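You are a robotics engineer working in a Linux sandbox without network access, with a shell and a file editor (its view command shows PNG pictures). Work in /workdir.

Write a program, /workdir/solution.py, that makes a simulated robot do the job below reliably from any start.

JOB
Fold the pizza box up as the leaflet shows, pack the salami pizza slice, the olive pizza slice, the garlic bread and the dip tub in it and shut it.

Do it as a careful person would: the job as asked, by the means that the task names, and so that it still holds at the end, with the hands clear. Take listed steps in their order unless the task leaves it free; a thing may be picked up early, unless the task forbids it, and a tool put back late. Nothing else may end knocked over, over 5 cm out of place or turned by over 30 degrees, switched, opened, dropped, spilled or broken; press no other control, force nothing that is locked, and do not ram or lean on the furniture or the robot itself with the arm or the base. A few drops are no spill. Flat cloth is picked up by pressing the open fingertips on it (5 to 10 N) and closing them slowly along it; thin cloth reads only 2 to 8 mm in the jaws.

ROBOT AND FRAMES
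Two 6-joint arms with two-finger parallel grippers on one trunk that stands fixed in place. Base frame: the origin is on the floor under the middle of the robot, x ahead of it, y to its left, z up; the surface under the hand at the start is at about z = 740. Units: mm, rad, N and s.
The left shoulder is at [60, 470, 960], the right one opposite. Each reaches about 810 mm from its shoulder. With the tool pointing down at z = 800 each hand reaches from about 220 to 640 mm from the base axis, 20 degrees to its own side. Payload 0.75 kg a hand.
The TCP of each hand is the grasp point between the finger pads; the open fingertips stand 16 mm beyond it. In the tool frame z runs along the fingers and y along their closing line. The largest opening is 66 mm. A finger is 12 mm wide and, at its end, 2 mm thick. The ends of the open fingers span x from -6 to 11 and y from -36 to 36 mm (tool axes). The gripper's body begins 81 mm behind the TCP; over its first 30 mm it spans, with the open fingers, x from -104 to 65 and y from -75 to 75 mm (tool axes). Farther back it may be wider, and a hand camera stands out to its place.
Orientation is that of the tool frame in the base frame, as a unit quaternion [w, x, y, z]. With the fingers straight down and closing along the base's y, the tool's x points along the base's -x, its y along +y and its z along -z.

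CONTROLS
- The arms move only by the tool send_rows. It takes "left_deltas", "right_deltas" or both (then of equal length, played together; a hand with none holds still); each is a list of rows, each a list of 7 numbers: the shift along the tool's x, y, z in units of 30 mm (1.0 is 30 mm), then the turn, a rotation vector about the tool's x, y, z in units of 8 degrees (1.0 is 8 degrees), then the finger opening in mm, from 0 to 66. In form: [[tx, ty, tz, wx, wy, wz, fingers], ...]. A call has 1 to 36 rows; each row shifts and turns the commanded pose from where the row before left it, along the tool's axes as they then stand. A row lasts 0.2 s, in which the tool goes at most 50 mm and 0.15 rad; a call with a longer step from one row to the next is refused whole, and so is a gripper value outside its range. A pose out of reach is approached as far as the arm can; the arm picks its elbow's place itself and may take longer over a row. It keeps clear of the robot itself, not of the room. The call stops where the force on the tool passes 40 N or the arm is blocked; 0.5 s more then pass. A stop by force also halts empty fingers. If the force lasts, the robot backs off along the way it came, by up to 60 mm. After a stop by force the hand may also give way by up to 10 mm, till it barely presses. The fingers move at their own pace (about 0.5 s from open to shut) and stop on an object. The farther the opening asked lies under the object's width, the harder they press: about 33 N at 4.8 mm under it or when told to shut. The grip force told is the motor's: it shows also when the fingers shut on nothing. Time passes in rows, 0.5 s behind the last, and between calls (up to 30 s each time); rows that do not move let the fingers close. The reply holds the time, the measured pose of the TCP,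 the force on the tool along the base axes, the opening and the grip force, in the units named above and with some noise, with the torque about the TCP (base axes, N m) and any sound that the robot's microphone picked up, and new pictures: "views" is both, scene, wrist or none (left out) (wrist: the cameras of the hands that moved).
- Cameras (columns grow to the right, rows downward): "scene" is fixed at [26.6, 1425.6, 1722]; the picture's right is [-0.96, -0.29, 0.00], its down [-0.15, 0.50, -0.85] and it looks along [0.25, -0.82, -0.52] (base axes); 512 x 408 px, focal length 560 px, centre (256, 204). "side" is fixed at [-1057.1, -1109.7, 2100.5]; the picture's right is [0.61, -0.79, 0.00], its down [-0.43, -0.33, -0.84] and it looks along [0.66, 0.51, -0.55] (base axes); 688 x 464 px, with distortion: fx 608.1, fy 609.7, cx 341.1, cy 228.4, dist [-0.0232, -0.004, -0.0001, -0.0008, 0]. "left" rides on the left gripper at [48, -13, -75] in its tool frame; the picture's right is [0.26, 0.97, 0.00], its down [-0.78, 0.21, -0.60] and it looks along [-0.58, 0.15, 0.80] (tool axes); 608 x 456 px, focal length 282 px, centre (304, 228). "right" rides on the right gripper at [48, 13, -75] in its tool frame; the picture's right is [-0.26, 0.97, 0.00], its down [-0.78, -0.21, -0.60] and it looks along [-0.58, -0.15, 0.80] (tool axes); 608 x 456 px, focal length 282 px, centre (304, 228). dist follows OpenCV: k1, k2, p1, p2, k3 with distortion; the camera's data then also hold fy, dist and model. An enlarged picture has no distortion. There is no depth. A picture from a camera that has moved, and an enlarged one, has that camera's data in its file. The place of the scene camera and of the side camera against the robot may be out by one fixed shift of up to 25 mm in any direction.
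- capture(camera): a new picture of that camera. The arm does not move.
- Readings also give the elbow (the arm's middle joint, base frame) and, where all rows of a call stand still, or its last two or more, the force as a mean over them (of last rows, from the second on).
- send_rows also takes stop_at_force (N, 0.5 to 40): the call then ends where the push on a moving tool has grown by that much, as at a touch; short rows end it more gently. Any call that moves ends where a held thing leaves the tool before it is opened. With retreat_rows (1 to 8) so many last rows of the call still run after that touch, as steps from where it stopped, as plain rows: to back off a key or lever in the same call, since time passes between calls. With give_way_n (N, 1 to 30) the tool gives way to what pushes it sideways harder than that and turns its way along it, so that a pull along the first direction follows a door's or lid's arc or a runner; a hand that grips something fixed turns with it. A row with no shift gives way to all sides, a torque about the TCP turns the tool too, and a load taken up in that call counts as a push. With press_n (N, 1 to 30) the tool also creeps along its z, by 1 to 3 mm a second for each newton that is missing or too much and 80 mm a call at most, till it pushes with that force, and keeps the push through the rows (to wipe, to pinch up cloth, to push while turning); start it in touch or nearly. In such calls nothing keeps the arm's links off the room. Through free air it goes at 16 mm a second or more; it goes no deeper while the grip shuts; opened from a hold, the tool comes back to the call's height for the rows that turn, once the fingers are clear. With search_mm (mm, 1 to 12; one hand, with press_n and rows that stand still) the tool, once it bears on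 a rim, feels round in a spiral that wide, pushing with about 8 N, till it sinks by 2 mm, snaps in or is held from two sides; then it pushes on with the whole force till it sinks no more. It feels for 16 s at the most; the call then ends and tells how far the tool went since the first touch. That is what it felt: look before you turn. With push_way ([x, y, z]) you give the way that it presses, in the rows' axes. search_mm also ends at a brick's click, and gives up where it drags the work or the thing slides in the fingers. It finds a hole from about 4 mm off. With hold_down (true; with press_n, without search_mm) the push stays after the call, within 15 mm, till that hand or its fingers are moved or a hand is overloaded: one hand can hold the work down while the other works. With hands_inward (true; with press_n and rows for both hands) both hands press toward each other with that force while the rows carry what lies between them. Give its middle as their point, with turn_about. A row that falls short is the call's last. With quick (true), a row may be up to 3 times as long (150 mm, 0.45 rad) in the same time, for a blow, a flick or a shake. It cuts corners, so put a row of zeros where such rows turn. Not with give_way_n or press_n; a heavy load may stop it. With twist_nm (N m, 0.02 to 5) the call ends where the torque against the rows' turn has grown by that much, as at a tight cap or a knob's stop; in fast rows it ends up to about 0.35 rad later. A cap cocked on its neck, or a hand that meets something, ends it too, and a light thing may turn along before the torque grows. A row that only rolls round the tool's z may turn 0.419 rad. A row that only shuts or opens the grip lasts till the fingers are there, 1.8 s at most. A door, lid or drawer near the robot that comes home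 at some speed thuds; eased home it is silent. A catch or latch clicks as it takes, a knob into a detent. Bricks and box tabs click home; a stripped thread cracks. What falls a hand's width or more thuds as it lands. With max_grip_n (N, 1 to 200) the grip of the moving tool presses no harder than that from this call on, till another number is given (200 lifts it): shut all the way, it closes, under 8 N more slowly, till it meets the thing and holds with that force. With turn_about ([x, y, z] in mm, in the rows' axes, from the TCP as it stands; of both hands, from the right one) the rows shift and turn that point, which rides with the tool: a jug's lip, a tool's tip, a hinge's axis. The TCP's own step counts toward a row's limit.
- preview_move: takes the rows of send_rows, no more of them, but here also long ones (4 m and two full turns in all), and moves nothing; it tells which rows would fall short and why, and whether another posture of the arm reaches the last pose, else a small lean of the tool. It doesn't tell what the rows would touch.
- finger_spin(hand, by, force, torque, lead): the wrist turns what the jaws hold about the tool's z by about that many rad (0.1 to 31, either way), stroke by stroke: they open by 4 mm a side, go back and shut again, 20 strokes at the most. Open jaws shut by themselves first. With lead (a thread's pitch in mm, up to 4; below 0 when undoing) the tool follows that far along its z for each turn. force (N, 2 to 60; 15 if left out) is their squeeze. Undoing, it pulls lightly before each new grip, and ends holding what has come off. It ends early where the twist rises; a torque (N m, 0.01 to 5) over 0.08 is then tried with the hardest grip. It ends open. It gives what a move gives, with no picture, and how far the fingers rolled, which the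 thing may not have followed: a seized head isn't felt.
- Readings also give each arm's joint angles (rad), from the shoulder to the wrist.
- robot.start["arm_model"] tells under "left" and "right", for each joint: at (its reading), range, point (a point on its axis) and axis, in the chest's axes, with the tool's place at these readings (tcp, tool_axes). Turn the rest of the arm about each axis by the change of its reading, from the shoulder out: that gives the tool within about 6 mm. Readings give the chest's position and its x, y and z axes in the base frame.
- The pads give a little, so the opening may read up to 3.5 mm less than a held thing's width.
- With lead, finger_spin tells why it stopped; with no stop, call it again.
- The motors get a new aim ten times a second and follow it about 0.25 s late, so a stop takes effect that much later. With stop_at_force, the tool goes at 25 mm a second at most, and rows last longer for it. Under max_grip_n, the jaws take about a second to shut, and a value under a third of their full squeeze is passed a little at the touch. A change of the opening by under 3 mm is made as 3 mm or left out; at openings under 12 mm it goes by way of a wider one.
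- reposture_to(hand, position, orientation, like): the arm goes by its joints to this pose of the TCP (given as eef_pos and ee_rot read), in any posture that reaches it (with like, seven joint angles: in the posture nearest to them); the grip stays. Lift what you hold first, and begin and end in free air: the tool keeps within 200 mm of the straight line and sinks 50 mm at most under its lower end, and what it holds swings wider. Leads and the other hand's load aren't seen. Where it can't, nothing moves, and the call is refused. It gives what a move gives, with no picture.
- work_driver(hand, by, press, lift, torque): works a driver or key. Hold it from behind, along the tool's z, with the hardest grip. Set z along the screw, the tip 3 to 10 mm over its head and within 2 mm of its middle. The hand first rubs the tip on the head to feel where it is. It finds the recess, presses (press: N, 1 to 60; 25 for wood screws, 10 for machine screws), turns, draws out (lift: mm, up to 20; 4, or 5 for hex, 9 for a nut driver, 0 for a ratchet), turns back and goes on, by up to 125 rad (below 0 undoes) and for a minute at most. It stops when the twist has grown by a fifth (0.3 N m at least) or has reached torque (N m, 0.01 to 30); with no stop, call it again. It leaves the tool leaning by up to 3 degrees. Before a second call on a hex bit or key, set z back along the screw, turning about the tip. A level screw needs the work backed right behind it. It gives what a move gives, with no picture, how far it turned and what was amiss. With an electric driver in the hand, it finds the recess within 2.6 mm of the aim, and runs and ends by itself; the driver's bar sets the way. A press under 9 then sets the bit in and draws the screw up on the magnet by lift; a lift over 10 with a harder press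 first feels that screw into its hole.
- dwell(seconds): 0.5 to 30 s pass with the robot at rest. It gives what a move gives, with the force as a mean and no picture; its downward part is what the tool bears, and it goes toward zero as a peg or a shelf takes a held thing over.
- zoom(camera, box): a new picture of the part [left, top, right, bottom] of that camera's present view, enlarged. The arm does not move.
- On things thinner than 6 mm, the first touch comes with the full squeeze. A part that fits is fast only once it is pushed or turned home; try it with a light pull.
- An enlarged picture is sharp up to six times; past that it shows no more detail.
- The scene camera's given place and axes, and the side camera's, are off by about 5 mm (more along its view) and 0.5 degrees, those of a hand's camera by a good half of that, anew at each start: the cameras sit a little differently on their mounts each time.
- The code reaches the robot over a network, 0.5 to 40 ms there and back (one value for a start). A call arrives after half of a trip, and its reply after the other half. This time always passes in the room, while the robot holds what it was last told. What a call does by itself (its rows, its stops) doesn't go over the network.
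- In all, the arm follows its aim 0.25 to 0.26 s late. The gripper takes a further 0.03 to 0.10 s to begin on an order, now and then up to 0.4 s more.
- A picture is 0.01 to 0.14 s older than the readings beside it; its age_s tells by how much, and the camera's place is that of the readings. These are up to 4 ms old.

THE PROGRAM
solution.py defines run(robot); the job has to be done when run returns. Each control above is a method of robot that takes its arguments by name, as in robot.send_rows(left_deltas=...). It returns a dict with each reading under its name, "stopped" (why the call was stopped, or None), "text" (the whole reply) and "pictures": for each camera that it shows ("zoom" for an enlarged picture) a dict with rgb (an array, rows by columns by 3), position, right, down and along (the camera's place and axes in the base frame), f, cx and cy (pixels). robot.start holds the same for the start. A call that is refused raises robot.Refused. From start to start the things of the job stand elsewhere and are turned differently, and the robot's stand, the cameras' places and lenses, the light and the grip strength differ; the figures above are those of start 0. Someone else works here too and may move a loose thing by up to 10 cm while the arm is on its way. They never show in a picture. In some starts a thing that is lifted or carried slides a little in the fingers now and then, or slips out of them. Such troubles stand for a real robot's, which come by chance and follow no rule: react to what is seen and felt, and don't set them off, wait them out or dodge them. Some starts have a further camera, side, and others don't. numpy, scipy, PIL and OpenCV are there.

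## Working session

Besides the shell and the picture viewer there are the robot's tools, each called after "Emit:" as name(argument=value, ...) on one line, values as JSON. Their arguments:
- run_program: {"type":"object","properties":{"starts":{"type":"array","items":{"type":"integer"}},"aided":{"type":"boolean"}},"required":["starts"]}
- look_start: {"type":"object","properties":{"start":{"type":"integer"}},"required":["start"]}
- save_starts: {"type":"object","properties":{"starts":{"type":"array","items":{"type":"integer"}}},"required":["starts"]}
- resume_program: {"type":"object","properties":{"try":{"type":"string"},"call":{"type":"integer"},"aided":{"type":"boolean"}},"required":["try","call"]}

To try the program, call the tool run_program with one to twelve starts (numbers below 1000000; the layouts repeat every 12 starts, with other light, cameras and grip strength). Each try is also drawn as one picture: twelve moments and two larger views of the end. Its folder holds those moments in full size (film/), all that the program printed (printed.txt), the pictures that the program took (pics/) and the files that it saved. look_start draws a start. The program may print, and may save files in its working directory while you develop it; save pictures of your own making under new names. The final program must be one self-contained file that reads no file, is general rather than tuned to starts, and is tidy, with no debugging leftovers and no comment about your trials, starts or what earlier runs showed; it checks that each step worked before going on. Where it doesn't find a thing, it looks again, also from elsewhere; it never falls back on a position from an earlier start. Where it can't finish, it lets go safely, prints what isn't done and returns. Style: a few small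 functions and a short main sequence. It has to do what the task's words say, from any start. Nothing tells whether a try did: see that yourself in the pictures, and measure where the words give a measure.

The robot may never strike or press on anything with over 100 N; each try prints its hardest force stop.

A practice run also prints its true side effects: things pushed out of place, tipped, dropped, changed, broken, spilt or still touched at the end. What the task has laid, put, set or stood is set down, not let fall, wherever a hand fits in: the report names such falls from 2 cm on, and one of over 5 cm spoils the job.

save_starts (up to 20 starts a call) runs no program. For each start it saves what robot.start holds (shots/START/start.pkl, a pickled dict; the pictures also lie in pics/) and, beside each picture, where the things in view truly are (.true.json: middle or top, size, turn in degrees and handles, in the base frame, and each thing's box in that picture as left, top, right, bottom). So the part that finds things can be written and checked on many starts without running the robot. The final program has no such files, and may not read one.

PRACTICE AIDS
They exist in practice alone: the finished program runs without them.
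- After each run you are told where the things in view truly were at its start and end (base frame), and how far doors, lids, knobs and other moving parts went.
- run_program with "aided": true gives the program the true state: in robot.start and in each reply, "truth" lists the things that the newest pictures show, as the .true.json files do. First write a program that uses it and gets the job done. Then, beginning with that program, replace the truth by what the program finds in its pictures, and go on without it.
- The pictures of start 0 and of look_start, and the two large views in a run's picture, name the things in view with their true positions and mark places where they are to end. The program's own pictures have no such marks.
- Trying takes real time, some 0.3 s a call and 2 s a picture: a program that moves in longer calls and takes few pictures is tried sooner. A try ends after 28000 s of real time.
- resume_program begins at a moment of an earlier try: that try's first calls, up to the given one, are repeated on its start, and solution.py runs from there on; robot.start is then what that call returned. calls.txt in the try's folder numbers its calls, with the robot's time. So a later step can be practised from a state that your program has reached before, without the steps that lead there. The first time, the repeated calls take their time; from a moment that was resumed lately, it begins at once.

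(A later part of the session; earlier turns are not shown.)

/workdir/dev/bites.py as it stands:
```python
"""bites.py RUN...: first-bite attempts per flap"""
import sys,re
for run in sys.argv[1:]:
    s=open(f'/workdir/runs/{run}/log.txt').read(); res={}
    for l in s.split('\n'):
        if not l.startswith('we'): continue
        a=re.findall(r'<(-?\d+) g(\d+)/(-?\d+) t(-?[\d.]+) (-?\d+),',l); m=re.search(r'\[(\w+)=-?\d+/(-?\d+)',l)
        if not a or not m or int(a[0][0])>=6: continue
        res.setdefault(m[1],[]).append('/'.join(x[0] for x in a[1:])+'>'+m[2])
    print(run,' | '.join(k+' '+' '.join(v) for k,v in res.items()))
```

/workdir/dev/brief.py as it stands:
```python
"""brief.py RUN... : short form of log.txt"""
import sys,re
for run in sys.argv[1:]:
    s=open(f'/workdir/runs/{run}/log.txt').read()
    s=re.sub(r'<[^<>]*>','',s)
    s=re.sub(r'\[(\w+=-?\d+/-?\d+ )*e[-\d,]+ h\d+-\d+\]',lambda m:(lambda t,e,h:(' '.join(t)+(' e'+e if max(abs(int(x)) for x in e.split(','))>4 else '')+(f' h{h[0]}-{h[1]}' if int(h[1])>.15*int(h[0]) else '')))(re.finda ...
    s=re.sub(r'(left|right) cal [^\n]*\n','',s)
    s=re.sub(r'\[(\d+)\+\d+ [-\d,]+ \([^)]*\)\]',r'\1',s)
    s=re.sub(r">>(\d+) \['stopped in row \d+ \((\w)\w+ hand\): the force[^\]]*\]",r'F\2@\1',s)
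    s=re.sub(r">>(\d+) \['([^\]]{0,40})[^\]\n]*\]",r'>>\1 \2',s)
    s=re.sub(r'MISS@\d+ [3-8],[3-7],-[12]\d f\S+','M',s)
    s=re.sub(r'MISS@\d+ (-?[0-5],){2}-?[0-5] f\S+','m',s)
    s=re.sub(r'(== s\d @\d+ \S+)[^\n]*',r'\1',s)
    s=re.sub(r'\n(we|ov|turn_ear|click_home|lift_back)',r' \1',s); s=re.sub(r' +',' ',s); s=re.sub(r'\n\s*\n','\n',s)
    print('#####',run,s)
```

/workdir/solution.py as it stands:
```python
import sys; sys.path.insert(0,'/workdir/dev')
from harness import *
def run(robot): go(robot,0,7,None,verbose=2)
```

```bash
cd /workdir && cp tmp/final_095.py solution.py; python3 dev/bites.py $(cd runs; ls -d 104_*) | cut -c1-900
```

```text
104_start107 fs 0/0>0 18/3>3 21/9>9 | ns 14/29>12 | wt 11/21>7 | nw 0/0>1 16/8>8 | fw 0>0 24/9>9 | lf 17/33>14
104_start20 fs 20/34>15 | ns 1/1>1 15/30>12 | wt 10/20>6 | nw 1/1>1 0/0>0 0/0>1 1/1>1 >0 1/1>1 0/0>0 0/0>0 18/5>5 | fw 0/0>0 0/0>0 0/0>1 0/0>0 1/1>1 25/9>9 | lf 16/33>14
104_start202 fs 20/35>15 | ns 13/2>2 18/34>15 | wt 11/21>7 | nw 15/32>13 | fw 24/37>16 | lf 17/3>3 20/35>16
104_start203 fs 20/35>15 | ns 14/29>11 | wt 10/19>5 15/32>13 | nw 0/0>1 0/0>0 0/0>0 0/0>0 >1 18/3>3 19/35>16 | fw 0/0>0 24/10>10 | lf 19/4>4 21/37>17
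104_start204 fs 21/36>16 | ns 14/0>0 14/2>2 18/34>15 | wt 11/22>7 | nw 1/1>1 1/1>1 >1 0/0>1 1/1>1 0/0>1 0/0>0 0/0>0 1/1>1 0/0>1 1/1>1 0/0>1 0/0>0 0>0 0/0>1 0/0>1 >1 0/0>0 >0 0/0>1 >1 0/0>0 0/0>1 0/0>1 0/0>1 0/0>0 0/0>0 1/1>1 0/0>0 0/0>0 0/0>1 1/1>1 0/0>1 1/1>1 0/0>1 0/0>0 0/0>0 0/0>1 0/0>1 0/0>0 0/0>1 0/0>0 0/0>0
104_start205 fs 20/34>14 | ns 16/31>13 | wt 10/21>6 | nw 18/5>5 | fw 24/11>11 | lf 18/32>14
104_start206 fs 20/36>16 | ns 16/31>12 | wt 10/18>5 15/32>13 | nw 0/0>0 0/0>0 0/0>0 0/0>0 0/0>0 0>0 0/0>0 1/1>1 >0 >1 0/0>0 0/0>1 0/0>0 1/1>1 >0 1/1>1 0/0>1 0/0>0 0/0>0 0/0>1 0/0>0 0/0>0 0/0>1 0/0>0 1>1 0/0>0 1/1>1 0/0>0 0/0>0 1/1>1 >1 0/0>1 1/1>1 16/7>7 | fw 25/38>18 | lf 20/4>4
104_start207 fs 20/35>15 | ns 15/30>12 | wt 10/20>6 | nw 0/0>0 17/33>14 | fw 0/0>0 24/7>7 | lf 19/33>14
104_start208 fs 19/34>14 | ns 14/29>11 | wt 11/21>6 | nw 18/2>2 21/32>14 | fw 4/4>4 22/46>22 | lf 17/2>2 18/34>15
104_start209 fs 0/0>0 1/1>1 21/36>16 | ns 15/31>12 | wt 10/20>6
104_start21 fs 18/4>4 21/7>7 | ns 15/31>13 | wt 1/1>1 10/1>1 1/1>1 10/20>6 | nw 20/7>7 | fw 0/0>0 2>2 23/6>6 | lf 20/7>7
104_start9 fs 17/5>5 20/6>6 | ns 16/31>13 | wt 11/22>7 | nw 16/9>9 | fw 0/0>0 23/5>5 | lf 18/5>5
```

```bash
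cd /workdir && python3 dev/brief.py 104_start209; tail -30 runs/104_start209/log.txt | cut -c1-600
```

```text
##### 104_start209  
== s0 @33 (386,-132,155)
0/0 we P20 Fr@60 1/0 we 1/1 we P20 18/16 we 30/29 we 42/42 we 52/52 we 59/58 ov 84/83 ov 85/85 -0/0 we P20 13/12 we 27/27 we 39/39 we 48/47 48/47 we 57/56 ov 82/81 ov 85/85 
== s1 @424 (402,-166,178)
 -3/-3 turn_ear@440 (406,-173,177) -3 86 -5 -6 -4/-3 h71-11 turn_ear@450 (406,-173,177) 87 86 -5 -6 -6/-6 turn_ear@474 (367,-193,178) 86 86 -5 85 -2/-5 turn_ear@484 (363,-195,177) 86 86 84 85 
== s2 @487 (361,-190,177)
-1/0 we P20 6/6 we 14/15 we 20/19 we 23/24 we 30/29 
roll_over@635 True (395,-82,178) 90 84 6 88 88 98 97 Fl@648 click_home@676 False (397,-87,179) 64 65 7 85 85 87 86 
NOT DONE: the tabs of the front wall did not click in
== fail @676 (397,-87,179) ns=85 nbe=85 nfe=87 fro=64 wt=65 iw=7 fs=85 fbe=84 ffe=86

we <30 g59/8 t0.3 -19,-0.4 o-0.1 f18><46 g56/6 t11.1 -19,-0.4 o10.4 f21><76 g48/0 t30.8 -18,0.4 o25.0 f16>[fs=42/42 e0,-0,0 h90-0] 
we <45 g57/5 t0.5 -26,-0.7 o-0.2 f18><70 g47/1 t10.6 -25,-0.6 o8.0 f20><91 g43/0 t30.8 -25,0.4 o22.5 f16>[fs=52/52 e0,-0,0 h93-0] [e0,-1,-0 h97-0] 
we <68 g44/5 t0.2 -29,-0.6 o-0.4 f20><80 g42/0 t10.9 -28,-0.4 o7.5 f21><100 g39/0 t30.9 -28,0.4 o20.2 f18>[fs=59/58 e-0,0,0 h92-0] [e-0,0,0 h96-0] 
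ov <62 g9/8 t-0.7 13,26.4 o26.3 f6><140 g3/30 t57.5 -24,19.0 o21.4 f20>[fs=84/83 e-0,-1,0 h78-9] 
ov <83 g6/0 t0.2 1,32.1 o32.2 f2><141 g3/22 t57.3 -26,19.2 o21.6 f19>[fs=85/85 e0,-1,-0 h74-11] [e1,-1,0 h107-0] [ns=-0/0 e-0,-0,1 h108-0] 
we P20 <0 g61/18 t-2.8 -13,-0.9 o-3.9 f22><15 g59/13 t9.0 -12,-0.6 o8.7 f33><31 g58/9 t20.9 -12,-0.0 o20.6 f31>[ns=13/12 e0,0,1 h148-0] 
we <12 g63/8 t-1.2 -16,-0.7 o-2.0 f21><26 g61/6 t8.7 -15,-0.6 o8.6 f27><53 g57/5 t28.9 -15,0.2 o27.5 f23>[ns=27/27 e0,0,0 h114-1] [e0,0,0 h100-1] [e0,0,0 h109-0] 
we <27 g62/8 t-0.6 -21,-0.9 o-1.6 f21><42 g59/6 t9.7 -20,-0.5 o9.4 f25><72 g51/2 t29.3 -19,0.3 o25.1 f23>[ns=39/39 e-0,-0,1 h114-0] 
we <54 g49/5 t-1.0 -24,-0.8 o-1.7 f22><67 g47/0 t9.3 -24,-0.7 o6.9 f26><84 g46/0 t29.7 -23,0.1 o23.0 f26>[ns=48/47 e0,0,0 h110-0] [ns=48/47 e0,0,1 h109-0] [e0,-0,0 h102-0] [e-0,0,0 h110-0] 
we <65 g45/3 t-1.4 -29,-0.8 o-1.8 f24><77 g44/0 t9.2 -28,-0.7 o6.4 f25><98 g40/0 t29.5 -28,0.2 o19.7 f25>[ns=57/56 e0,1,0 h112-0] 
ov <56 g10/0 t0.3 18,29.2 o29.3 f8><139 g3/30 t56.6 -18,15.2 o17.9 f18>[ns=82/81 e1,-0,1 h104-3] 
ov <81 g11/0 t0.1 2,31.2 o31.2 f6><141 g3/29 t56.4 -25,19.4 o21.6 f24>[ns=85/85 e0,0,1 h103-5] 
== s1 @424 (402,-166,178) ns=85 nbe=-3 nfe=-3 fs=84 fbe=-6 ffe=-5
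[e0,-1,0 h117-0] [nbe=-3/-3 e1,-0,1 h106-0] 
turn_ear@440  (406,-173,177) -3 86 -5 -6 [nfe=-4/-3 e0,0,0 h71-11] 
turn_ear@450  (406,-173,177) 87 86 -5 -6 [e-0,-0,0 h121-5] [e0,-0,-0 h101-0] [fbe=-6/-6 e-0,-2,0 h118-0] 
turn_ear@474  (367,-193,178) 86 86 -5 85 [ffe=-2/-5 e-3,3,1 h341-30] 
turn_ear@484  (363,-195,177) 86 86 84 85 
== s2 @487 (361,-190,177) ns=85 nbe=86 nfe=86 fs=85 fbe=85 ffe=84
[wt=-1/0 e-1,0,-0 h77-0] 
we P20 <0 g61/12 t-2.7 -9,-0.9 o-3.8 f28><10 g60/9 t13.5 -8,-1.0 o12.9 f32><20 g59/5 t25.3 -8,-0.5 o24.6 f31>[wt=6/6 e-1,1,0 h72-0] 
we <6 g61/12 t-2.7 -9,-1.2 o-4.1 f20><17 g60/9 t12.8 -9,-0.9 o12.4 f26><35 g57/1 t32.7 -8,0.0 o31.0 f25>[wt=14/15 e-0,1,-0 h81-0] [e-0,-0,0 h130-0] [e-0,1,-0 h92-0] 
we <15 g60/8 t1.2 -9,-1.2 o-0.0 f21><24 g59/6 t12.6 -9,-1.0 o11.9 f23><41 g56/2 t32.2 -8,-0.2 o29.9 f20>[wt=20/19 e-0,0,0 h89-0] 
we <19 g61/6 t0.7 -12,-1.3 o-0.5 f19><29 g60/9 t12.4 -12,-1.0 o11.8 f24><48 g56/0 t31.9 -11,-0.2 o29.2 f21>[wt=23/24 e-1,1,-0 h83-0] 
we <24 g60/6 t0.8 -13,-1.5 o-0.7 f22><35 g58/7 t12.1 -13,-0.7 o11.5 f24><55 g54/0 t31.7 -13,-0.1 o28.1 f20>[wt=30/29 e-0,1,-0 h65-0] [e0,0,-0 h142-0] [e-1,0,0 h53-0] [e-0,-1,0 h60-0] 
roll_over@635 True (395,-82,178) 90 84 6 88 88 98 97  >>648 ['stopped in row 6 (left hand): the force on the tool passed its limit a'] 
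click_home@676 False (397,-87,179) 64 65 7 85 85 87 86 
NOT DONE: the tabs of the front wall did not click in

== fail @676 (397,-87,179) ns=85 nbe=85 nfe=87 fro=64 wt=65 iw=7 fs=85 fbe=84 ffe=86
```

```bash
cd /workdir && grep -n "nw=" runs/104_start204/log.txt | head -24 | cut -c1-330; echo; grep -n "nw=" runs/104_start206/log.txt | tail -16 | cut -c1-330; for r in runs/104_* runs/086_* runs/085_*; do echo $r $(grep -h "roll_over" $r/log.txt 2>/dev/null| cut -c1-100); done
```

```text
39:[e1,-0,0 h92-24] [nw=3/0 e0,-1,1 h139-0] 
40:we P20  >>672 ['stopped in row 2 (right hand): the force on the tool passed its limit '] [nw=-6/0 e-0,-1,0 h158-0] 
41:we  >>689 ['stopped in row 2 (right hand): the force on the tool passed its limit '] [nw=0/0 e-0,-1,0 h143-0] 
42:we P20  >>709 ['stopped in row 2 (right hand): the force on the tool passed its limit '] [nw=-3/0 e-1,-2,0 h145-0] 
43:we <0 g56/8 t-2.9 -16,-0.3 o-3.2 f22><1 g46/0 t9.1 -9,-0.3 o7.1 f25><1 g46/0 t21.0 -9,0.1 o16.6 f25>[nw=-0/1 e1,-3,0 h147-0] 
44:we P20 <1 g62/21 t-2.7 -21,-0.3 o-3.2 f26><1 g51/0 t8.9 -16,-0.2 o7.8 f32><1 g45/0 t21.0 -16,-0.1 o16.0 f31>[nw=2/1 e0,-1,0 h147-0] [e5,-13,2 h109-6] [e0,-2,1 h113-8] 
45:we  >>811 ['stopped in row 1 (right hand): the force on the tool passed its limit '] <1 g60/7 t-2.8 -19,-0.7 o-3.6 f6>[nw=-1/1 e-1,-2,0 h152-0] 
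46:we P20 <1 g62/22 t-2.7 -22,-0.4 o-3.3 f25><0 g51/0 t9.0 -17,-0.1 o7.9 f31><0 g45/0 t21.0 -16,-0.1 o16.1 f32>[nw=1/1 e0,-2,0 h150-0] [e5,3,2 h105-6] [e-1,-1,1 h110-8] 
47:we <1 g62/17 t-2.5 -22,-0.5 o-3.1 f22><1 g52/0 t8.8 -14,-0.3 o7.6 f26><1 g45/0 t20.7 -14,0.0 o15.9 f24>[nw=-1/1 e-1,-1,0 h149-0] [e4,-7,2 h116-15] [e1,-2,1 h111-8] 
48:we P20 <1 g58/11 t-2.9 -18,-0.3 o-3.3 f29><0 g48/0 t8.8 -11,-0.3 o7.0 f29><0 g47/0 t21.1 -11,-0.0 o16.9 f32>[nw=-1/1 e-1,-2,0 h149-1] [e4,-3,2 h125-33] [e0,-1,1 h112-11] 
49:we <0 g56/4 t-3.1 -16,-0.5 o-3.5 f23><0 g46/0 t8.8 -9,-0.4 o6.7 f25><0 g45/0 t21.2 -8,-0.0 o16.3 f26>[nw=1/0 e-0,-1,0 h146-0] [nw=-1/0 e0,-1,0 h141-0] [e0,1,0 h56-0] [e-0,-1,1 h112-8] 
50:we P20  >>998 ['stopped in row 2 (right hand): the force on the tool passed its limit '] [nw=-3/0 e-1,-1,0 h144-0] 
51:we  >>1017 ['stopped in row 2 (right hand): the force on the tool passed its limit '] [nw=-1/0 e-1,-1,0 h144-0] 
52:we P20 <0 g64/21 t-2.5 -25,-0.5 o-3.3 f27><0 g54/0 t8.8 -18,-0.3 o7.9 f31><0 g45/0 t20.0 -18,0.1 o15.3 f28>[nw=-2/0 e-0,-2,0 h149-0] 
53:we <0 g60/16 t-2.7 -20,-0.6 o-3.4 f19><1 g50/0 t9.4 -13,-0.2 o8.1 f26><1 g46/0 t21.4 -13,0.2 o16.9 f24>[nw=1/1 e1,-2,1 h147-0] [e0,0,0 h56-0] [e0,-1,1 h112-8] 
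54:we P20 <0 g65/22 t-2.4 -25,-0.4 o-3.1 f25><0 g54/0 t8.8 -21,-0.4 o7.9 f30><0 g45/0 t20.7 -21,0.2 o16.2 f30>[nw=1/1 e0,-2,0 h147-0] 
55:we <0 g58/11 t-2.8 -18,-0.5 o-3.3 f19><1 g48/0 t9.3 -12,-0.2 o7.6 f25><1 g45/0 t21.1 -11,0.2 o16.5 f25>[nw=0/1 e-0,-2,0 h146-0] [e5,-8,2 h100-7] [e1,-2,1 h112-8] 
56:we P20 <0 g65/22 t-2.6 -26,-0.5 o-3.4 f23><0 g54/0 t9.4 -20,-0.3 o8.5 f32><0 g48/0 t21.1 -19,0.1 o17.2 f33>[nw=1/1 e0,-2,0 h148-0] 
57:we <0 g55/4 t-3.2 -15,-0.2 o-3.3 f26><0 g45/0 t8.6 -8,-0.2 o6.5 f24><0 g45/0 t20.8 -8,0.3 o16.2 f23>[nw=-0/0 e-0,-2,0 h148-0] [e5,-14,2 h110-9] [e0,-2,1 h114-6] 
58:we P20 <0 g64/21 t-2.6 -24,-0.6 o-3.5 f23> >>1275 ['stopped in row 8 (right hand): the force on the tool passed its limit '] <0 g57/0 t5.3 -18,-0.5 o4.8 f8>[nw=-1/0 e1,-3,0 h152-0] [e1,1,0 h70-0] [e-0,-1,1 h111-8] 
59:we  >>1305 ['stopped in row 2 (right hand): the force on the tool passed its limit '] [nw=-7/0 e0,-2,0 h159-0] 
60:we P20 <0 g59/14 t-2.8 -20,-0.6 o-3.4 f26><0 g49/0 t9.0 -13,-0.5 o7.1 f31><0 g44/0 t20.9 -13,-0.0 o15.6 f30>[nw=0/1 e-0,-1,0 h147-0] 
61:we <0 g58/11 t-2.9 -17,-0.5 o-3.4 f25><0 g48/0 t9.4 -11,-0.4 o7.4 f27><0 g47/0 t21.3 -11,0.3 o17.4 f25>[nw=-1/1 e-1,-1,-0 h148-0] [e5,-5,2 h110-25] [e1,-1,1 h110-9] 
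62:we P20  >>1407 ['stopped in row 1 (right hand): the force on the tool passed its limit '] <1 g61/10 t-2.7 -21,-0.3 o-3.2 f5>[nw=0/1 e-0,-2,0 h149-0] 

65:we <1 g57/10 t-2.9 -18,-1.6 o-4.6 f24><0 g47/0 t9.3 -11,-1.3 o6.4 f20><0 g46/0 t21.5 -11,-0.8 o16.3 f22>[nw=2/0 e1,-3,1 h152-0] [e-1,-1,-0 h60-0] [e-1,-1,1 h112-9] 
66:we P20 <1 g59/16 t-2.7 -19,-2.0 o-4.8 f27><0 g50/0 t9.3 -14,-1.3 o6.8 f24><0 g45/0 t21.2 -14,-1.2 o15.0 f28>[nw=-1/0 e-1,-3,1 h154-0] 
67:we <0 g58/16 t-2.6 -18,-1.7 o-4.4 f20><1 g49/0 t9.6 -13,-1.5 o6.7 f24><1 g45/0 t21.7 -12,-1.0 o15.6 f21>[nw=0/1 e-0,-3,1 h154-0] [e4,-2,2 h119-27] [e-1,-1,1 h112-8] 
68:we P20  >>1711 ['stopped in row 1 (right hand): the force on the tool passed its limit '] <1 g62/9 t-2.8 -23,-1.1 o-4.1 f4>[nw=1/1 e0,-3,1 h154-0] 
69:we <1 g59/18 t-2.6 -19,-1.4 o-4.2 f21><0 g50/0 t9.3 -13,-1.1 o7.0 f20><0 g46/0 t21.4 -12,-0.9 o15.8 f22>[nw=2/1 e0,-4,1 h151-0] [e3,-3,2 h95-20] [e-1,-2,1 h111-8] 
70:we P20 <0 g57/10 t-2.9 -18,-1.6 o-4.5 f23><1 g47/0 t8.8 -11,-1.4 o5.8 f25><1 g46/0 t21.0 -11,-1.4 o15.3 f30>[nw=-0/1 e-1,-3,1 h154-0] [e-0,-1,-0 h59-0] [e-0,-2,1 h112-8] 
71:we <1 g56/5 t-3.0 -16,-1.4 o-4.4 f21><16 g51/12 t8.9 -12,-1.5 o6.4 f24><7 g46/0 t21.2 -11,-0.9 o15.9 f21>[nw=7/7 e-0,-4,1 h148-0] 
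72:we  >>1857 ['stopped in row 1 (right hand): the force on the tool passed its limit '] <9 g57/9 t-2.8 -19,-1.2 o-4.0 f6>[nw=7/9 e-0,-4,0 h148-0] [e3,-2,2 h109-27] [e-0,-2,1 h110-9] 
73:we <9 g59/16 t-2.6 -20,-1.7 o-4.4 f18><17 g50/0 t9.4 -10,-1.6 o6.5 f24><43 g48/3 t29.5 -10,-0.8 o22.7 f23>[nw=20/20 e-1,-4,0 h149-0] [e4,-2,2 h122-8] [e-1,-1,1 h133-9] 
74:we <22 g58/7 t-0.3 -21,-1.4 o-1.6 f20><38 g56/8 t9.7 -21,-1.4 o7.9 f25><68 g46/3 t30.0 -17,-0.6 o22.2 f22>[nw=37/37 e0,-3,1 h144-0] 
75:we <62 g44/5 t-1.0 -27,-1.6 o-2.4 f26><74 g42/0 t9.1 -26,-1.5 o5.2 f26><96 g38/0 t29.6 -26,-0.7 o18.2 f25>[nw=55/54 e-0,-3,1 h140-1] [e-0,-2,-0 h61-0] [e0,-2,1 h111-8] 
76:ov <54 g20/0 t0.2 9,23.2 o23.3 f10><148 g2/33 t55.2 -27,14.6 o16.2 f19>[nw=85/86 e-0,-2,1 h102-4] [e-0,-2,-0 h62-0] [fw=-1/1 e0,1,0 h138-0] 
88:== s4 @2272 (395,15,180) ns=89 nfe=90 nbe=84 fro=90 wt=81 iw=98 fs=89 nw=86 fbe=84 fw=85 lf=100 ffe=90
91:== s5 @2298 (352,28,180) ns=89 nfe=90 nbe=86 fro=90 bac=30 wt=81 iw=98 fs=89 nw=86 fbe=86 fw=85 lf=100 ffe=90
97:== s6 @2422 (352,28,180) ns=89 nfe=90 nbe=86 fro=90 bac=30 wt=81 iw=98 fs=89 nw=86 fbe=86 fw=85 lf=100 ffe=90
99:== s7 @2448 (352,32,180) ns=89 nfe=90 nbe=90 fro=90 bac=90 wt=81 iw=98 fs=89 nw=88 lid=92 fbe=90 fw=88 lf=95 ffe=90
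runs/104_start107 roll_over@725 True (401,-81,178) 90 97 59 90 90 90 90 >>734 ['heard: click, click']
runs/104_start20 roll_over@615 True (393,-68,179) 89 96 62 90 90 90 90 >>624 ['heard: click, click']
runs/104_start202 roll_over@582 True (373,-61,180) 90 98 59 91 91 91 91 >>591 ['heard: click, click']
runs/104_start203 roll_over@536 True (397,-75,178) 90 97 59 90 90 90 90 >>545 ['heard: click, click']
runs/104_start204 roll_over@634 True (376,-60,180) 89 96 62 90 90 90 90 >>643 ['heard: click, click']
runs/104_start205 roll_over@531 True (401,-70,179) 90 97 60 90 91 90 91 >>541 ['heard: click, click']
runs/104_start206 roll_over@492 True (399,-70,179) 90 97 59 90 90 92 92 >>503 ['heard: click, click']
runs/104_start207 roll_over@570 True (386,-73,179) 91 98 58 90 90 92 92 >>579 ['heard: click, click']
runs/104_start208 roll_over@577 True (385,-62,180) 90 97 59 90 90 90 90 >>584 ['heard: click, click']
runs/104_start209 roll_over@635 True (395,-82,178) 90 84 6 88 88 98 97 >>648 ['stopped in row 6 (left hand): the forc
runs/104_start21 roll_over@783 True (388,-72,178) 90 97 60 91 90 90 90 >>794 ['heard: click, click']
runs/104_start9 roll_over@653 True (389,-79,179) 90 97 60 90 90 90 90 >>661 ['heard: click, click']
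runs/086_start10 roll_over@649 True (373,-62,180) 90 97 59 90 90 91 91 >>656 ['heard: click, click']
runs/086_start11 roll_over@820 True (396,-74,179) 91 98 58 90 90 91 91 >>831 ['heard: click, click']
runs/086_start12 roll_over@592 True (377,-61,180) 90 98 58 90 90 91 91 >>601 ['heard: click, click']
runs/086_start18 roll_over@727 True (386,-72,179) 90 97 59 90 90 91 91 >>736 ['heard: click, click']
runs/086_start20 roll_over@663 True (394,-66,179) 91 97 59 90 90 92 92 >>672 ['heard: click, click']
runs/086_start21 roll_over@940 True (388,-77,179) 90 98 58 90 91 91 91 >>951 ['heard: click, click']
runs/086_start23 roll_over@744 True (393,-76,178) 91 98 58 90 90 92 92 >>753 ['heard: click, click']
runs/086_start7 roll_over@827 True (392,-69,179) 89 97 62 90 90 90 90 >>836 ['heard: click, click']
runs/086_start8 roll_over@643 True (394,-67,179) 90 96 60 90 90 90 90 >>652 ['heard: click, click']
runs/086_start9 roll_over@893 True (386,-75,179) 90 98 59 90 90 90 90 >>902 ['heard: click, click']
runs/085_start1 roll_over@610 True (401,-72,179) 91 98 58 90 90 92 92 >>617 ['heard: click, click']
runs/085_start2 roll_over@637 True (396,-67,179) 91 98 58 90 90 92 92 >>648 ['heard: click, click']
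runs/085_start3 roll_over@700 True (385,-75,178) 91 95 62 90 90 92 92 >>708 ['heard: click, click']
runs/085_start4 roll_over@617 True (391,-64,180) 90 97 59 90 91 90 90 >>628 ['heard: click, click']
runs/085_start5 roll_over@754 True (392,-81,178) 89 97 62 90 90 90 90 >>763 ['heard: click, click']
runs/085_start6 roll_over@734 True (383,-66,179) 90 98 59 90 90 91 91 >>741 ['heard: click, click']
```

View /workdir/runs/104_start209/film.png

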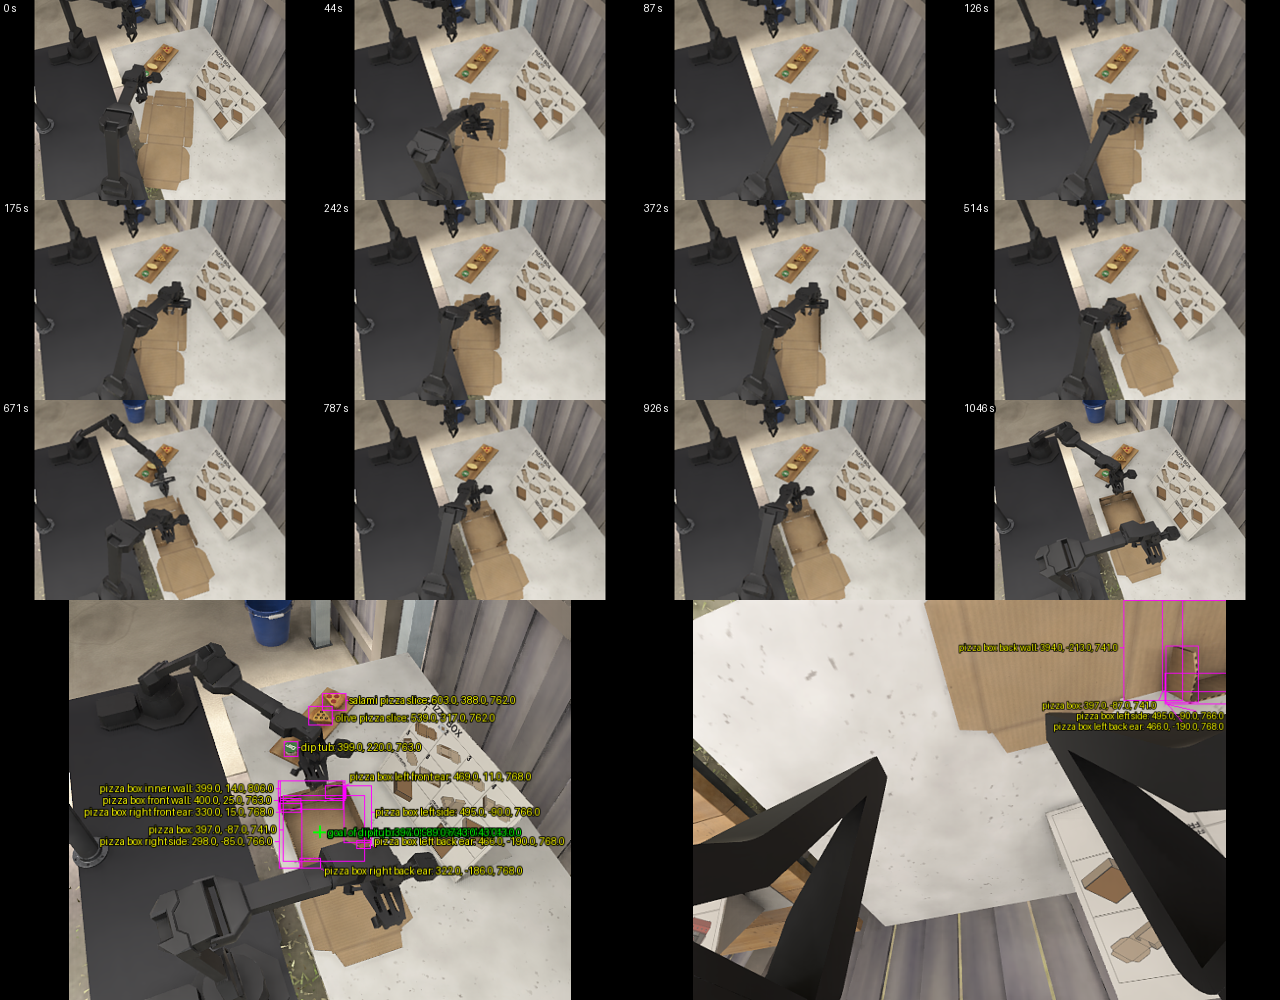

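```bash
cd /workdir && python3 dev/bites.py $(cd runs; ls -d 085_* 086_*) | cut -c1-420; grep -h "nw=" runs/086_start1[012]/log.txt | grep "^we" | cut -c1-200 | head -12; cat dev/bite.py
```

```text
085_start1 fs 21/35>15 | ns 15/0>0 14/4>4 19/34>14 | wt 11/21>6 | nw 0/0>1 20/14>14 | fw 1/1>1 27/13>13 | lf 21/13>13
085_start2 fs 19/34>14 | ns 17/31>12 | wt 11/22>6 | nw 1/1>1 19/8>8 | fw 1/1>1 24/41>19 | lf 20/5>5 21/53>24
085_start3 fs 21/36>15 | ns 0/0>0 0/0>0 0/0>0 0/0>0 0/0>0 16/8>8 | wt 11/21>6 | nw 0/0>0 20/11>11 | fw 26/12>12 | lf 19/10>10
085_start4 fs 0/0>0 19/34>14 | ns 0/0>0 15/30>12 | wt 11/22>6 | nw 20/13>13 | fw 1/1>1 27/37>16 | lf 16/32>14
085_start5 fs 1/1>1 20/10>10 | ns 1/1>1 15/1>1 17/32>13 | wt 11/1>1 1/1>1 1/1>1 11/21>6 | nw 0/0>1 18/4>4 24/36>16 | fw 25/14>14 | lf 18/9>10
085_start6 fs 0/0>0 0/0>0 0/0>1 21/36>15 | ns 0/0>0 16/31>12 | wt 11/22>6 | nw 1/1>1 20/37>14 | fw 27/14>14 | lf 20/34>14
086_start10 fs 0/0>0 20/33>14 | ns 0/0>0 16/32>12 | wt 11/1>1 11/22>6 | nw 20/38>14 | fw 26/16>16 | lf 20/37>14
086_start11 fs 21/5>5 7/7>7 | ns 0/0>0 0/0>0 0>0 0>0 0/0>0 1/1>1 15/29>11 | wt 11/21>6 | nw 20/6>6 | fw 1/1>1 25/13>13 | lf 14/4>4 22/12>12
086_start12 fs 21/9>9 | ns 16/3>3 18/33>14 | wt 12/22>7 | nw 20/10>10 | fw 26/14>14 | lf 18/31>12
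086_start18 fs 21/35>15 | ns 0/0>0 14/0>0 15/30>12 | wt 11/21>6 | nw 0/0>0 20/13>13 | fw 24/39>18 | lf 20/33>13
086_start20 fs 21/6>6 | ns 0/0>0 15/0>0 15/4>4 20/34>14 | wt 11/22>6 | nw 0/0>0 0/0>0 0/0>0 0/0>0 0/0>0 0/0>0 0/0>1 20/9>9 | fw 1/1>1 1/1>1 1/1>2 1/1>1 1/1>1 24/9>9 | lf 19/8>9
086_start21 fs 1/1>1 1/1>1 1/1>1 0/0>0 0/0>0 0/0>0 0/0>1 1/1>1 1/1>1 17/3>3 5/5>5 22/36>15 | ns 0/0>0 16/30>12 | wt 11/21>6 | nw 0/0>1 19/12>12 | fw 7/7>7 | lf 19/35>15
086_start23 fs 0/0>0 0/0>0 0/0>0 21/35>15 | ns 0/0>0 14/0>0 16/31>12 | wt 12/22>7 | nw 0/0>0 20/30>13 | fw 26/42>19 | lf 20/20>12
086_start7 fs 0/0>0 0/0>1 18/2>2 2/2>2 19/4>4 4/4>4 20/4>4 24/39>17 | ns 16/0>0 0/0>1 0/0>1 14/0>1 16/31>12 | wt 11/21>6 | nw 0/0>1 20/36>14 | fw 1/1>1 24/13>13 | lf 19/11>11
086_start8 fs 0/0>0 21/10>10 | ns 0/0>0 16/7>7 | wt 11/21>6 | nw 20/38>14 | fw 26/26>15 | lf 19/35>13
086_start9 fs 0/0>0 0/0>0 0/0>0 0/0>0 0/0>0 0/0>0 0/0>0 1/1>1 1/1>1 1/1>1 18/8>8 | ns 16/31>12 | wt 1/1>1 11/22>6 | nw 19/36>13 | fw 1/1>1 23/39>18 | lf 19/35>14
we <0 g66/8 t-2.4 -27,-0.8 o-3.6><20 g64/11 t9.4 -25,-0.5 o10.1><38 g57/9 t22.1 -20,0.4 o21.9> >>699 ['stopped in row 2 (right hand): the force on the tool passed its limit '] [nw=15/14 e0,-2,-0 h153-
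we MISS@706 4,2,-2 f7,7,-7 <14 g65/9 t-0.8 -26,-0.9 o-1.8><31 g63/6 t9.3 -25,-0.3 o9.9><59 g51/3 t29.7 -19,0.8 o26.1>[nw=29/29 e0,-3,-0 h152-1] [e4,-1,2 h134-36] [e0,-1,1 h120-8] 
we <29 g62/9 t-0.5 -28,-0.8 o-1.3><48 g58/9 t9.4 -28,-0.5 o9.0><78 g43/3 t29.3 -20,0.6 o21.7> >>742 ['stopped in row 2 (right hand): the force on the tool passed its limit '] [nw=44/43 e1,-3,0 h151-2]
we <72 g41/4 t-1.2 -32,-0.6 o-1.5><85 g40/0 t9.2 -31,-0.5 o5.8><106 g36/0 t29.7 -30,0.4 o18.1> >>758 ['stopped in row 2 (right hand): the force on the tool passed its limit '] [nw=57/56 e1,-3,-0 h147-
we <0 g66/7 t-2.4 -25,-1.2 o-4.0><20 g64/11 t9.6 -25,-0.8 o9.9><6 g47/0 t21.0 -24,-0.6 o16.0>[nw=5/6 e-0,-2,1 h154-0] 
we s-1 <7 g66/8 t-2.4 -26,-1.0 o-3.8><24 g58/2 t9.6 -18,-1.0 o8.7><10 g48/0 t21.5 -10,-0.6 o17.0>[nw=9/10 e1,-3,0 h150-0] [e0,-0,0 h60-1] [e0,-1,1 h114-4] 
we <9 g65/7 t-0.3 -25,-0.9 o-1.3><26 g64/8 t9.5 -25,-0.8 o9.7><57 g53/6 t30.0 -20,0.3 o26.8>[nw=28/27 e0,-2,0 h148-0] 
we <27 g63/8 t-0.4 -27,-1.0 o-1.4><47 g58/8 t9.6 -27,-1.0 o8.7><55 g46/7 t30.4 -11,0.2 o23.3>[nw=37/36 e1,-3,0 h148-0] [e1,-1,0 h61-1] [e0,-1,1 h114-7] 
we <61 g46/4 t-1.0 -29,-1.0 o-1.8><79 g41/0 t9.4 -28,-1.0 o5.6><97 g39/0 t29.6 -28,-0.2 o19.1>[nw=55/54 e0,-2,0 h145-1] 
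we <0 g62/8 t-2.7 -21,-0.4 o-3.2><20 g60/12 t9.9 -20,-0.1 o10.2><10 g46/0 t21.7 -17,0.6 o17.4>[nw=11/10 e0,-1,0 h153-0] 
we <10 g65/8 t-0.2 -26,-0.2 o-0.4><26 g63/8 t9.7 -24,-0.1 o10.5><57 g53/6 t29.9 -19,1.3 o27.8>[nw=26/26 e-1,-2,0 h151-0] [e0,-0,0 h64-0] [e0,-1,1 h119-8] 
we <26 g64/9 t-0.4 -28,-0.2 o-0.7><45 g60/6 t10.0 -28,-0.2 o10.2><69 g44/3 t29.8 -15,1.0 o22.6>[nw=37/36 e0,-2,0 h148-0] 
from harness import *
from itertools import cycle
sin,cos,ramp,OPEN,CARD,inv,apply=F.sin,F.cos,F.ramp,F.OPEN,F.CARD,F.inv,F.apply
def rec(arm,fl,tag=''):
    T=inv(fl.edge)@inv(S.B)@S.E[arm.name]@arm.pose(arm.joints); p=apply(T,F.TIP-fl.way*arm.opening/2*F.Y); o=apply(T,F.TIP+fl.way*arm.opening/2*F.Y)
    a=S.ang[fl.crease]; f=np.array(S.robot.last[arm.name+'_contact_force'])@(S.B@fl.edge)[:3,:3]
    q=o-(0,0,S.z0); along=q[0]*cos(a)+(q[2]-1.5)*sin(a); up=-q[0]*sin(a)+(q[2]-1.5)*cos(a)+1.5
    out(f"<{tag}{a:.1f} g{arm.opening:.1f}/{S.robot.last[arm.name+'_grip_force']:.0f} t{np.degrees(np.arcsin(T[0,2])):.1f} i{p[0]:.0f} o{along-fl.width:.1f},{up:.1f} f{f[0]:.0f},{f[2]:.0f} b{apply(inv(S.B0@fl.edge),apply(S.B,fl.edge[:3,3]))[0]:.1f}>",end='')
    return o
def setup(arm,flap,skim=0,P=15):
    behind=OPEN-flap.width; tilt,x=-6,-behind-2
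    shoulder=apply(inv(arm.box.pose@flap.edge),arm.pivots[1])
    down=flap.edge[:3,:3]@(.35*min(F.unit(shoulder[:2])[0],0),0,-1)
    def pose(x,z,tilt): return F.leaning(flap,x,z+max(0,-OPEN*sin(tilt)-CARD),tilt,OPEN)
    S.B0=S.B; S.z0=0
    arm.move(pose(5-behind,55,tilt),OPEN); arm.move(pose(5-behind,7,tilt),within=1.5)
    arm.follow([(pose(5-behind,z,tilt),OPEN) for z in ramp(7,skim,3)]+[(pose(u,skim,tilt),OPEN) for u in ramp(5-behind,x,3)])
    ok=all(arm.press([(pose(x,1,tilt),OPEN)]*2,force,down) for force in (4,8,12,P))
    S.z0=rec(arm,flap,'land')[2]
    if ok: tilt=F.level(arm,flap,lambda t:pose(x,1,t),tilt,down)
    rec(arm,flap,'lev')
    return ok,pose,x,tilt,down
def leave(arm,flap,pose):
    behind=OPEN-flap.width
    tilt=np.degrees(np.arcsin(arm.aim[:3,2]@flap.edge[:3,0]))
    arm.follow([(pose(-behind-12,12,tilt),OPEN)]*2,max_grip_n=200); arm.move(pose(-behind,75,tilt/2))
def wake(robot,state,verbose=0):
    left,right=begin(robot,state,verbose)
    for a in (left,right): a.read(robot.start); a.start_afresh()
    S.robot.last=robot.start; note(S.robot.dwell(seconds=.5))
    left.box.pose=F.laid_flat(inv(S.E['right'])@S.B)
    return left,right
def setup2(arm,flap,P=20,past=4,OPEN=66):
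    behind=OPEN-flap.width; tilt,x=-6,7-behind
    shoulder=apply(inv(arm.box.pose@flap.edge),arm.pivots[1])
    down=flap.edge[:3,:3]@(.35*min(F.unit(shoulder[:2])[0],0),0,-1)
    def pose(x,z,tilt): return F.leaning(flap,x,z+max(0,-OPEN*sin(tilt)-CARD),tilt,OPEN)
    S.B0=S.B; S.z0=0
    arm.move(pose(x,55,tilt),OPEN); arm.move(pose(x,5,tilt),within=1.5)
    ok=all(arm.press([(pose(x,1,tilt),OPEN)]*2,force,down) for force in (4,8))
    S.z0=rec(arm,flap,'land')[2]
    for n in range(12):
        outer=apply(inv(flap.edge)@arm.at,F.TIP+flap.way*OPEN/2*F.Y)[0]
        if not ok or outer<flap.width-past: break
        x-=4; ok=arm.press([(pose(x,1,tilt),OPEN)]*2,8,down)
    rec(arm,flap,f'in{n} ')
    ok=ok and all(arm.press([(pose(x,1,tilt),OPEN)]*2,force,down) for force in (12,P))
    if ok: tilt=level(arm,flap,lambda t:pose(x,1,t),tilt,down,P,OPEN)
    rec(arm,flap,'lev')
    return ok,pose,x,tilt,down
def level(arm, flap, pose, tilt, down,P,OPEN=66):
    def feel():
        arm.press([(pose(tilt), OPEN)] * 2, P, down)
        inner, outer = apply(arm.pose(arm.joints), F.TIP + np.outer((-1, 1), flap.way * OPEN / 2 * F.Y))[:, 2]
        heights.append(outer)
        return inner - outer
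    heights = []
    step = feel()
    while tilt < 3 and (step > CARD or heights[-1] < min(heights[-4:]) + .4):
        tilt += .7
        step = feel()
    table = min(heights[-4:])
    while tilt > -8 and step < CARD + .2 and heights[-1] > table + .25:
        tilt -= .6
        step = feel()
    return tilt
```

```bash
cd /workdir && for r in 107 202 205 207 208 9 21 203; do echo == $r; grep -h "^we.*\(nw\|fw\|lf\)=" runs/104_start$r/log.txt | grep -E "^we (P20 )?( >>[^<]*)?<[0-5] " | sed 's/>>[0-9]* \[[^]]*\]/STOP/' | cut -c1-160 ; done
```

```text
== 107
we P20 <0 g64/20 t-2.2 -25,-1.6 o-4.1 f27><0 g54/0 t9.2 -20,-1.5 o7.2 f30><0 g44/0 t20.9 -19,-0.8 o15.1 f28>[nw=2/1 e1,-3,1 h153-0] 
we <1 g56/9 t-2.6 -17,-1.5 o-4.1 f28><16 g53/16 t8.8 -12,-1.3 o6.8 f25><8 g46/0 t20.9 -11,-0.4 o16.2 f20>[nw=8/8 e1,-3,0 h150-0] [e4,-2,2 h124-30] [e0,-0,0 h113
we <1 g57/10 t-2.8 -18,-1.3 o-4.1 f22> STOP <0 g51/0 t5.3 -10,-0.9 o3.8 f8>[fw=4/0 e-0,-1,0 h118-0] 
we P20 <0 g59/15 t-2.8 -20,-1.5 o-4.3 f27><24 g56/20 t13.5 -18,-1.3 o11.7 f31><9 g44/0 t25.0 -9,-1.0 o17.7 f29>[fw=9/9 e2,8,0 h99-0] [e4,-3,-0 h72-0] [e0,-1,0 h
we P20 <1 g58/14 t-2.5 -19,-2.1 o-4.6 f30><17 g53/12 t9.5 -14,-1.7 o7.0 f34><33 g50/11 t21.9 -12,-1.1 o17.5 f33>[lf=15/14 e-0,-1,0 h87-0] 
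== 202
we P20 <0 g57/10 t-2.9 -16,-0.6 o-3.4 f24><15 g52/13 t8.8 -13,-0.7 o7.3 f31><32 g50/14 t20.7 -12,-0.1 o17.8 f30>[nw=14/13 e0,-2,0 h151-0] 
we P20 <1 g58/13 t-2.5 -17,-0.2 o-2.8 f29><24 g55/20 t13.5 -16,0.1 o12.9 f32><37 g48/4 t24.9 -9,0.6 o20.6 f31>[fw=15/16 e1,3,0 h95-0] [fw=16/16 e0,-2,0 h125-0] 
we P20 <0 g60/19 t-2.3 -21,-0.6 o-3.0 f24><17 g55/15 t9.8 -16,-0.1 o9.3 f29><3 g46/0 t22.2 -10,-0.1 o17.4 f32>[lf=3/3 e-1,-1,0 h58-0] [e1,-0,-0 h62-0] [e1,-1,0 
we <3 g58/10 t-2.5 -19,-0.5 o-3.1 f20><20 g50/4 t9.7 -11,-0.2 o8.2 f25><35 g48/8 t21.7 -11,0.4 o18.2 f22>[lf=16/16 e0,-1,0 h85-0] [e0,-0,-0 h62-0] [e1,-0,0 h96-
== 205
we P20 <0 g65/21 t-2.4 -25,-0.5 o-3.3 f23><18 g64/19 t8.5 -24,-0.3 o9.1 f29><5 g48/0 t20.9 -15,-0.1 o16.8 f30>[nw=3/5 e-0,-3,1 h160-0] 
we P20 <1 g61/16 t-2.4 -22,-1.2 o-3.7 f25><24 g59/18 t12.9 -21,-0.5 o12.8 f31><11 g44/0 t24.8 -11,0.0 o18.3 f25>[fw=13/11 e0,6,0 h94-0] 
== 207
we P20 <0 g62/20 t-2.5 -23,-0.1 o-2.8 f22><0 g53/0 t9.0 -19,0.2 o8.5 f29><0 g44/0 t21.0 -19,0.6 o16.4 f27>[nw=-2/0 e0,-3,0 h153-0] 
we <0 g55/6 t-3.1 -14,0.0 o-2.9 f20><17 g51/14 t9.1 -12,0.3 o8.3 f25><33 g50/10 t21.2 -11,0.5 o18.6 f24>[nw=13/14 e0,-3,0 h146-0] [e4,1,2 h130-20] [e-0,-1,1 h12
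we <1 g60/19 t-2.3 -21,0.2 o-2.2 f19><0 g51/0 t13.0 -17,0.4 o11.8 f22><0 g46/0 t32.8 -16,1.1 o25.8 f21>[fw=4/0 e0,13,0 h98-0] 
we P20 <0 g59/16 t-2.6 -19,-0.1 o-2.8 f27><19 g56/19 t10.2 -17,0.1 o9.9 f31><33 g49/11 t22.3 -12,0.8 o19.5 f31>[lf=15/14 e-1,-1,0 h84-0] 
== 208
we P20 <0 g64/22 t-2.4 -23,-0.4 o-3.1 f28><18 g59/13 t9.5 -20,-0.4 o9.4 f33><2 g45/0 t21.5 -13,-0.0 o16.4 f30>[nw=2/2 e-1,-2,1 h151-0] 
we <4 g58/16 t-2.7 -17,-0.2 o-3.0 f19><21 g55/15 t9.6 -15,-0.3 o8.8 f28><32 g46/2 t21.4 -7,-0.2 o16.4 f26>[nw=13/14 e1,-3,0 h145-0] [e-0,-1,0 h55-1] [e0,-1,1 h1
we <0 g57/9 t-2.6 -17,-0.5 o-3.0 f20><4 g47/0 t12.4 -12,-0.1 o9.9 f25><4 g46/0 t32.2 -12,0.5 o25.0 f22>[fw=6/4 e-1,6,0 h96-1] [fw=6/4 e-1,-1,0 h122-1] [e-1,-1,0
we <5 g56/7 t-2.7 -18,-0.4 o-3.0 f20><22 g46/5 t12.9 -8,-0.1 o10.4 f26><46 g45/0 t32.9 -8,0.7 o25.0 f21>[fw=19/22 e2,6,0 h98-2] [fw=21/22 e2,-1,-0 h122-1] [e-1,
we P20 <0 g59/18 t-2.5 -20,-0.6 o-3.2 f33><17 g54/15 t9.6 -16,-0.3 o8.8 f35><2 g45/0 t22.1 -7,0.1 o16.9 f31>[lf=3/2 e-0,-1,0 h59-0] [lf=4/2 e-1,-1,0 h67-0] [e-1
we <3 g58/14 t-2.5 -20,-0.6 o-3.1 f22><18 g48/8 t9.7 -10,-0.3 o7.7 f24><34 g46/4 t22.1 -9,0.3 o17.8 f25>[lf=15/15 e-0,-1,0 h87-0] [e-1,-1,-0 h60-0] [e-1,-0,0 h9
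== 9
we P20 <1 g57/10 t-2.8 -17,-0.3 o-3.1 f27><16 g52/13 t9.4 -14,-0.4 o8.0 f33><9 g44/0 t21.6 -12,0.5 o16.7 f25>[nw=9/9 e0,-2,0 h152-0] 
we <1 g57/10 t-2.4 -18,0.1 o-2.3 f25><0 g48/0 t12.5 -13,0.4 o10.8 f25><0 g46/0 t32.9 -13,1.4 o26.5 f22>[fw=1/0 e-0,-2,-0 h113-0] 
we P20 <0 g58/12 t-2.4 -18,-0.0 o-2.5 f30><23 g55/19 t13.1 -16,0.3 o12.7 f30><5 g44/0 t25.2 -5,0.7 o19.5 f29>[fw=7/5 e-1,-4,0 h102-0] [fw=9/5 e-1,-1,1 h122-0] [
we P20 <1 g62/22 t-2.4 -23,-0.2 o-2.9 f29><18 g57/12 t9.8 -18,0.1 o9.7 f32><5 g46/0 t22.1 -11,0.1 o17.5 f34>[lf=8/5 e0,-1,0 h88-0] 
== 21
we P20 <1 g61/14 t-2.7 -21,-1.0 o-3.9 f18><20 g60/19 t9.5 -20,-1.1 o8.7 f31><7 g44/0 t21.5 -11,-0.4 o15.6 f30>[nw=8/7 e1,-3,0 h146-0] 
we <1 g59/10 t-2.3 -19,-0.3 o-2.7 f21><0 g49/0 t13.0 -16,-0.2 o10.8 f24><0 g44/0 t32.7 -15,0.7 o24.2 f19>[fw=5/0 e-1,5,0 h101-1] 
we P20 <0 g56/3 t-2.9 -13,0.2 o-2.7 f29> STOP <2 g50/0 t-1.4 -11,3.0 o1.8 f16>[fw=4/2 e0,-0,0 h122-0] [e0,-1,0 h60-0] [e-2,1,-0 h84-3] 
we <1 g59/10 t-2.4 -21,-0.2 o-2.7 f22><23 g55/8 t12.7 -17,0.0 o12.0 f27> STOP <6 g47/0 t12.9 -11,-0.1 o10.5 f4>[fw=6/6 e2,-0,0 h108-0] 
we P20 <0 g62/18 t-2.3 -24,-1.0 o-3.6 f26><20 g61/16 t9.8 -22,-0.5 o9.8 f34><7 g44/0 t22.0 -11,-0.0 o16.4 f31>[lf=10/7 e0,-1,0 h85-0] 
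== 203
we P20 <0 g62/20 t-2.5 -22,-1.0 o-3.7 f20><0 g53/0 t8.9 -19,-0.8 o7.4 f27><0 g45/0 t21.1 -19,-0.5 o15.8 f26>[nw=-1/1 e1,-3,0 h157-0] 
we <0 g61/21 t-2.5 -21,-1.2 o-3.8 f19><0 g51/0 t9.4 -16,-0.7 o7.7 f23><0 g47/0 t21.4 -16,-0.4 o16.7 f24>[nw=1/0 e1,-3,-0 h156-0] [e2,-1,0 h73-22] [e0,-2,0 h112-
we P20 <0 g65/21 t-2.2 -25,-1.2 o-3.7 f25><0 g55/0 t9.1 -20,-0.9 o7.8 f31><0 g46/0 t20.6 -20,-0.3 o16.0 f28>[nw=2/0 e-0,-2,0 h155-0] 
we <0 g61/16 t-2.6 -21,-1.0 o-3.7 f20><0 g51/0 t8.6 -15,-0.9 o6.7 f22><0 g47/0 t20.8 -15,-0.2 o16.5 f24>[nw=1/0 e-0,-2,0 h155-0] [e1,-1,-0 h65-0] [e0,-2,0 h114-
we P20  STOP <0 g62/10 t-2.5 -22,-0.8 o-3.5 f3>[nw=-0/1 e-1,-3,-0 h156-0] 
we <1 g58/13 t-2.7 -17,-1.0 o-3.7 f22><18 g54/15 t9.4 -14,-0.8 o8.0 f25><3 g44/0 t21.4 -6,-0.3 o16.0 f26> STOP [nw=3/3 e-0,-2,-0 h152-0] [e0,-1,-0 h61-0] [e1,-1
we P20 <4 g56/7 t-2.9 -16,-0.8 o-3.7 f27><19 g50/9 t8.9 -10,-0.9 o6.8 f32><35 g48/4 t21.2 -10,-0.6 o16.9 f31>[nw=15/16 e0,-4,0 h150-0] 
we <1 g58/9 t-2.5 -18,-1.0 o-3.5 f17><0 g48/0 t12.7 -13,-0.8 o9.8 f24><0 g47/0 t32.7 -12,0.3 o25.6 f20>[fw=1/0 e0,0,0 h110-0] 
we P20 <0 g59/17 t-2.5 -20,-0.9 o-3.5 f28><24 g57/19 t13.1 -19,-0.7 o12.2 f31><10 g46/0 t24.7 -11,-0.4 o18.8 f29>[fw=10/10 e1,4,0 h103-0] [e1,-2,-0 h69-0] [e-1,
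we P20 <0 g61/18 t-2.3 -22,-1.1 o-3.5 f27><19 g57/15 t9.6 -19,-0.9 o8.6 f34><4 g46/0 t22.1 -12,-0.6 o16.9 f30>[lf=5/4 e-1,-1,0 h60-0] 
we <5 g58/13 t-2.4 -20,-1.1 o-3.6 f20><21 g53/11 t9.4 -15,-0.7 o7.9 f27><37 g49/7 t21.6 -12,-0.3 o17.8 f25>[lf=17/17 e-0,-1,0 h87-0] [e0,-2,-0 h64-0] [e-0,-1,0 
```

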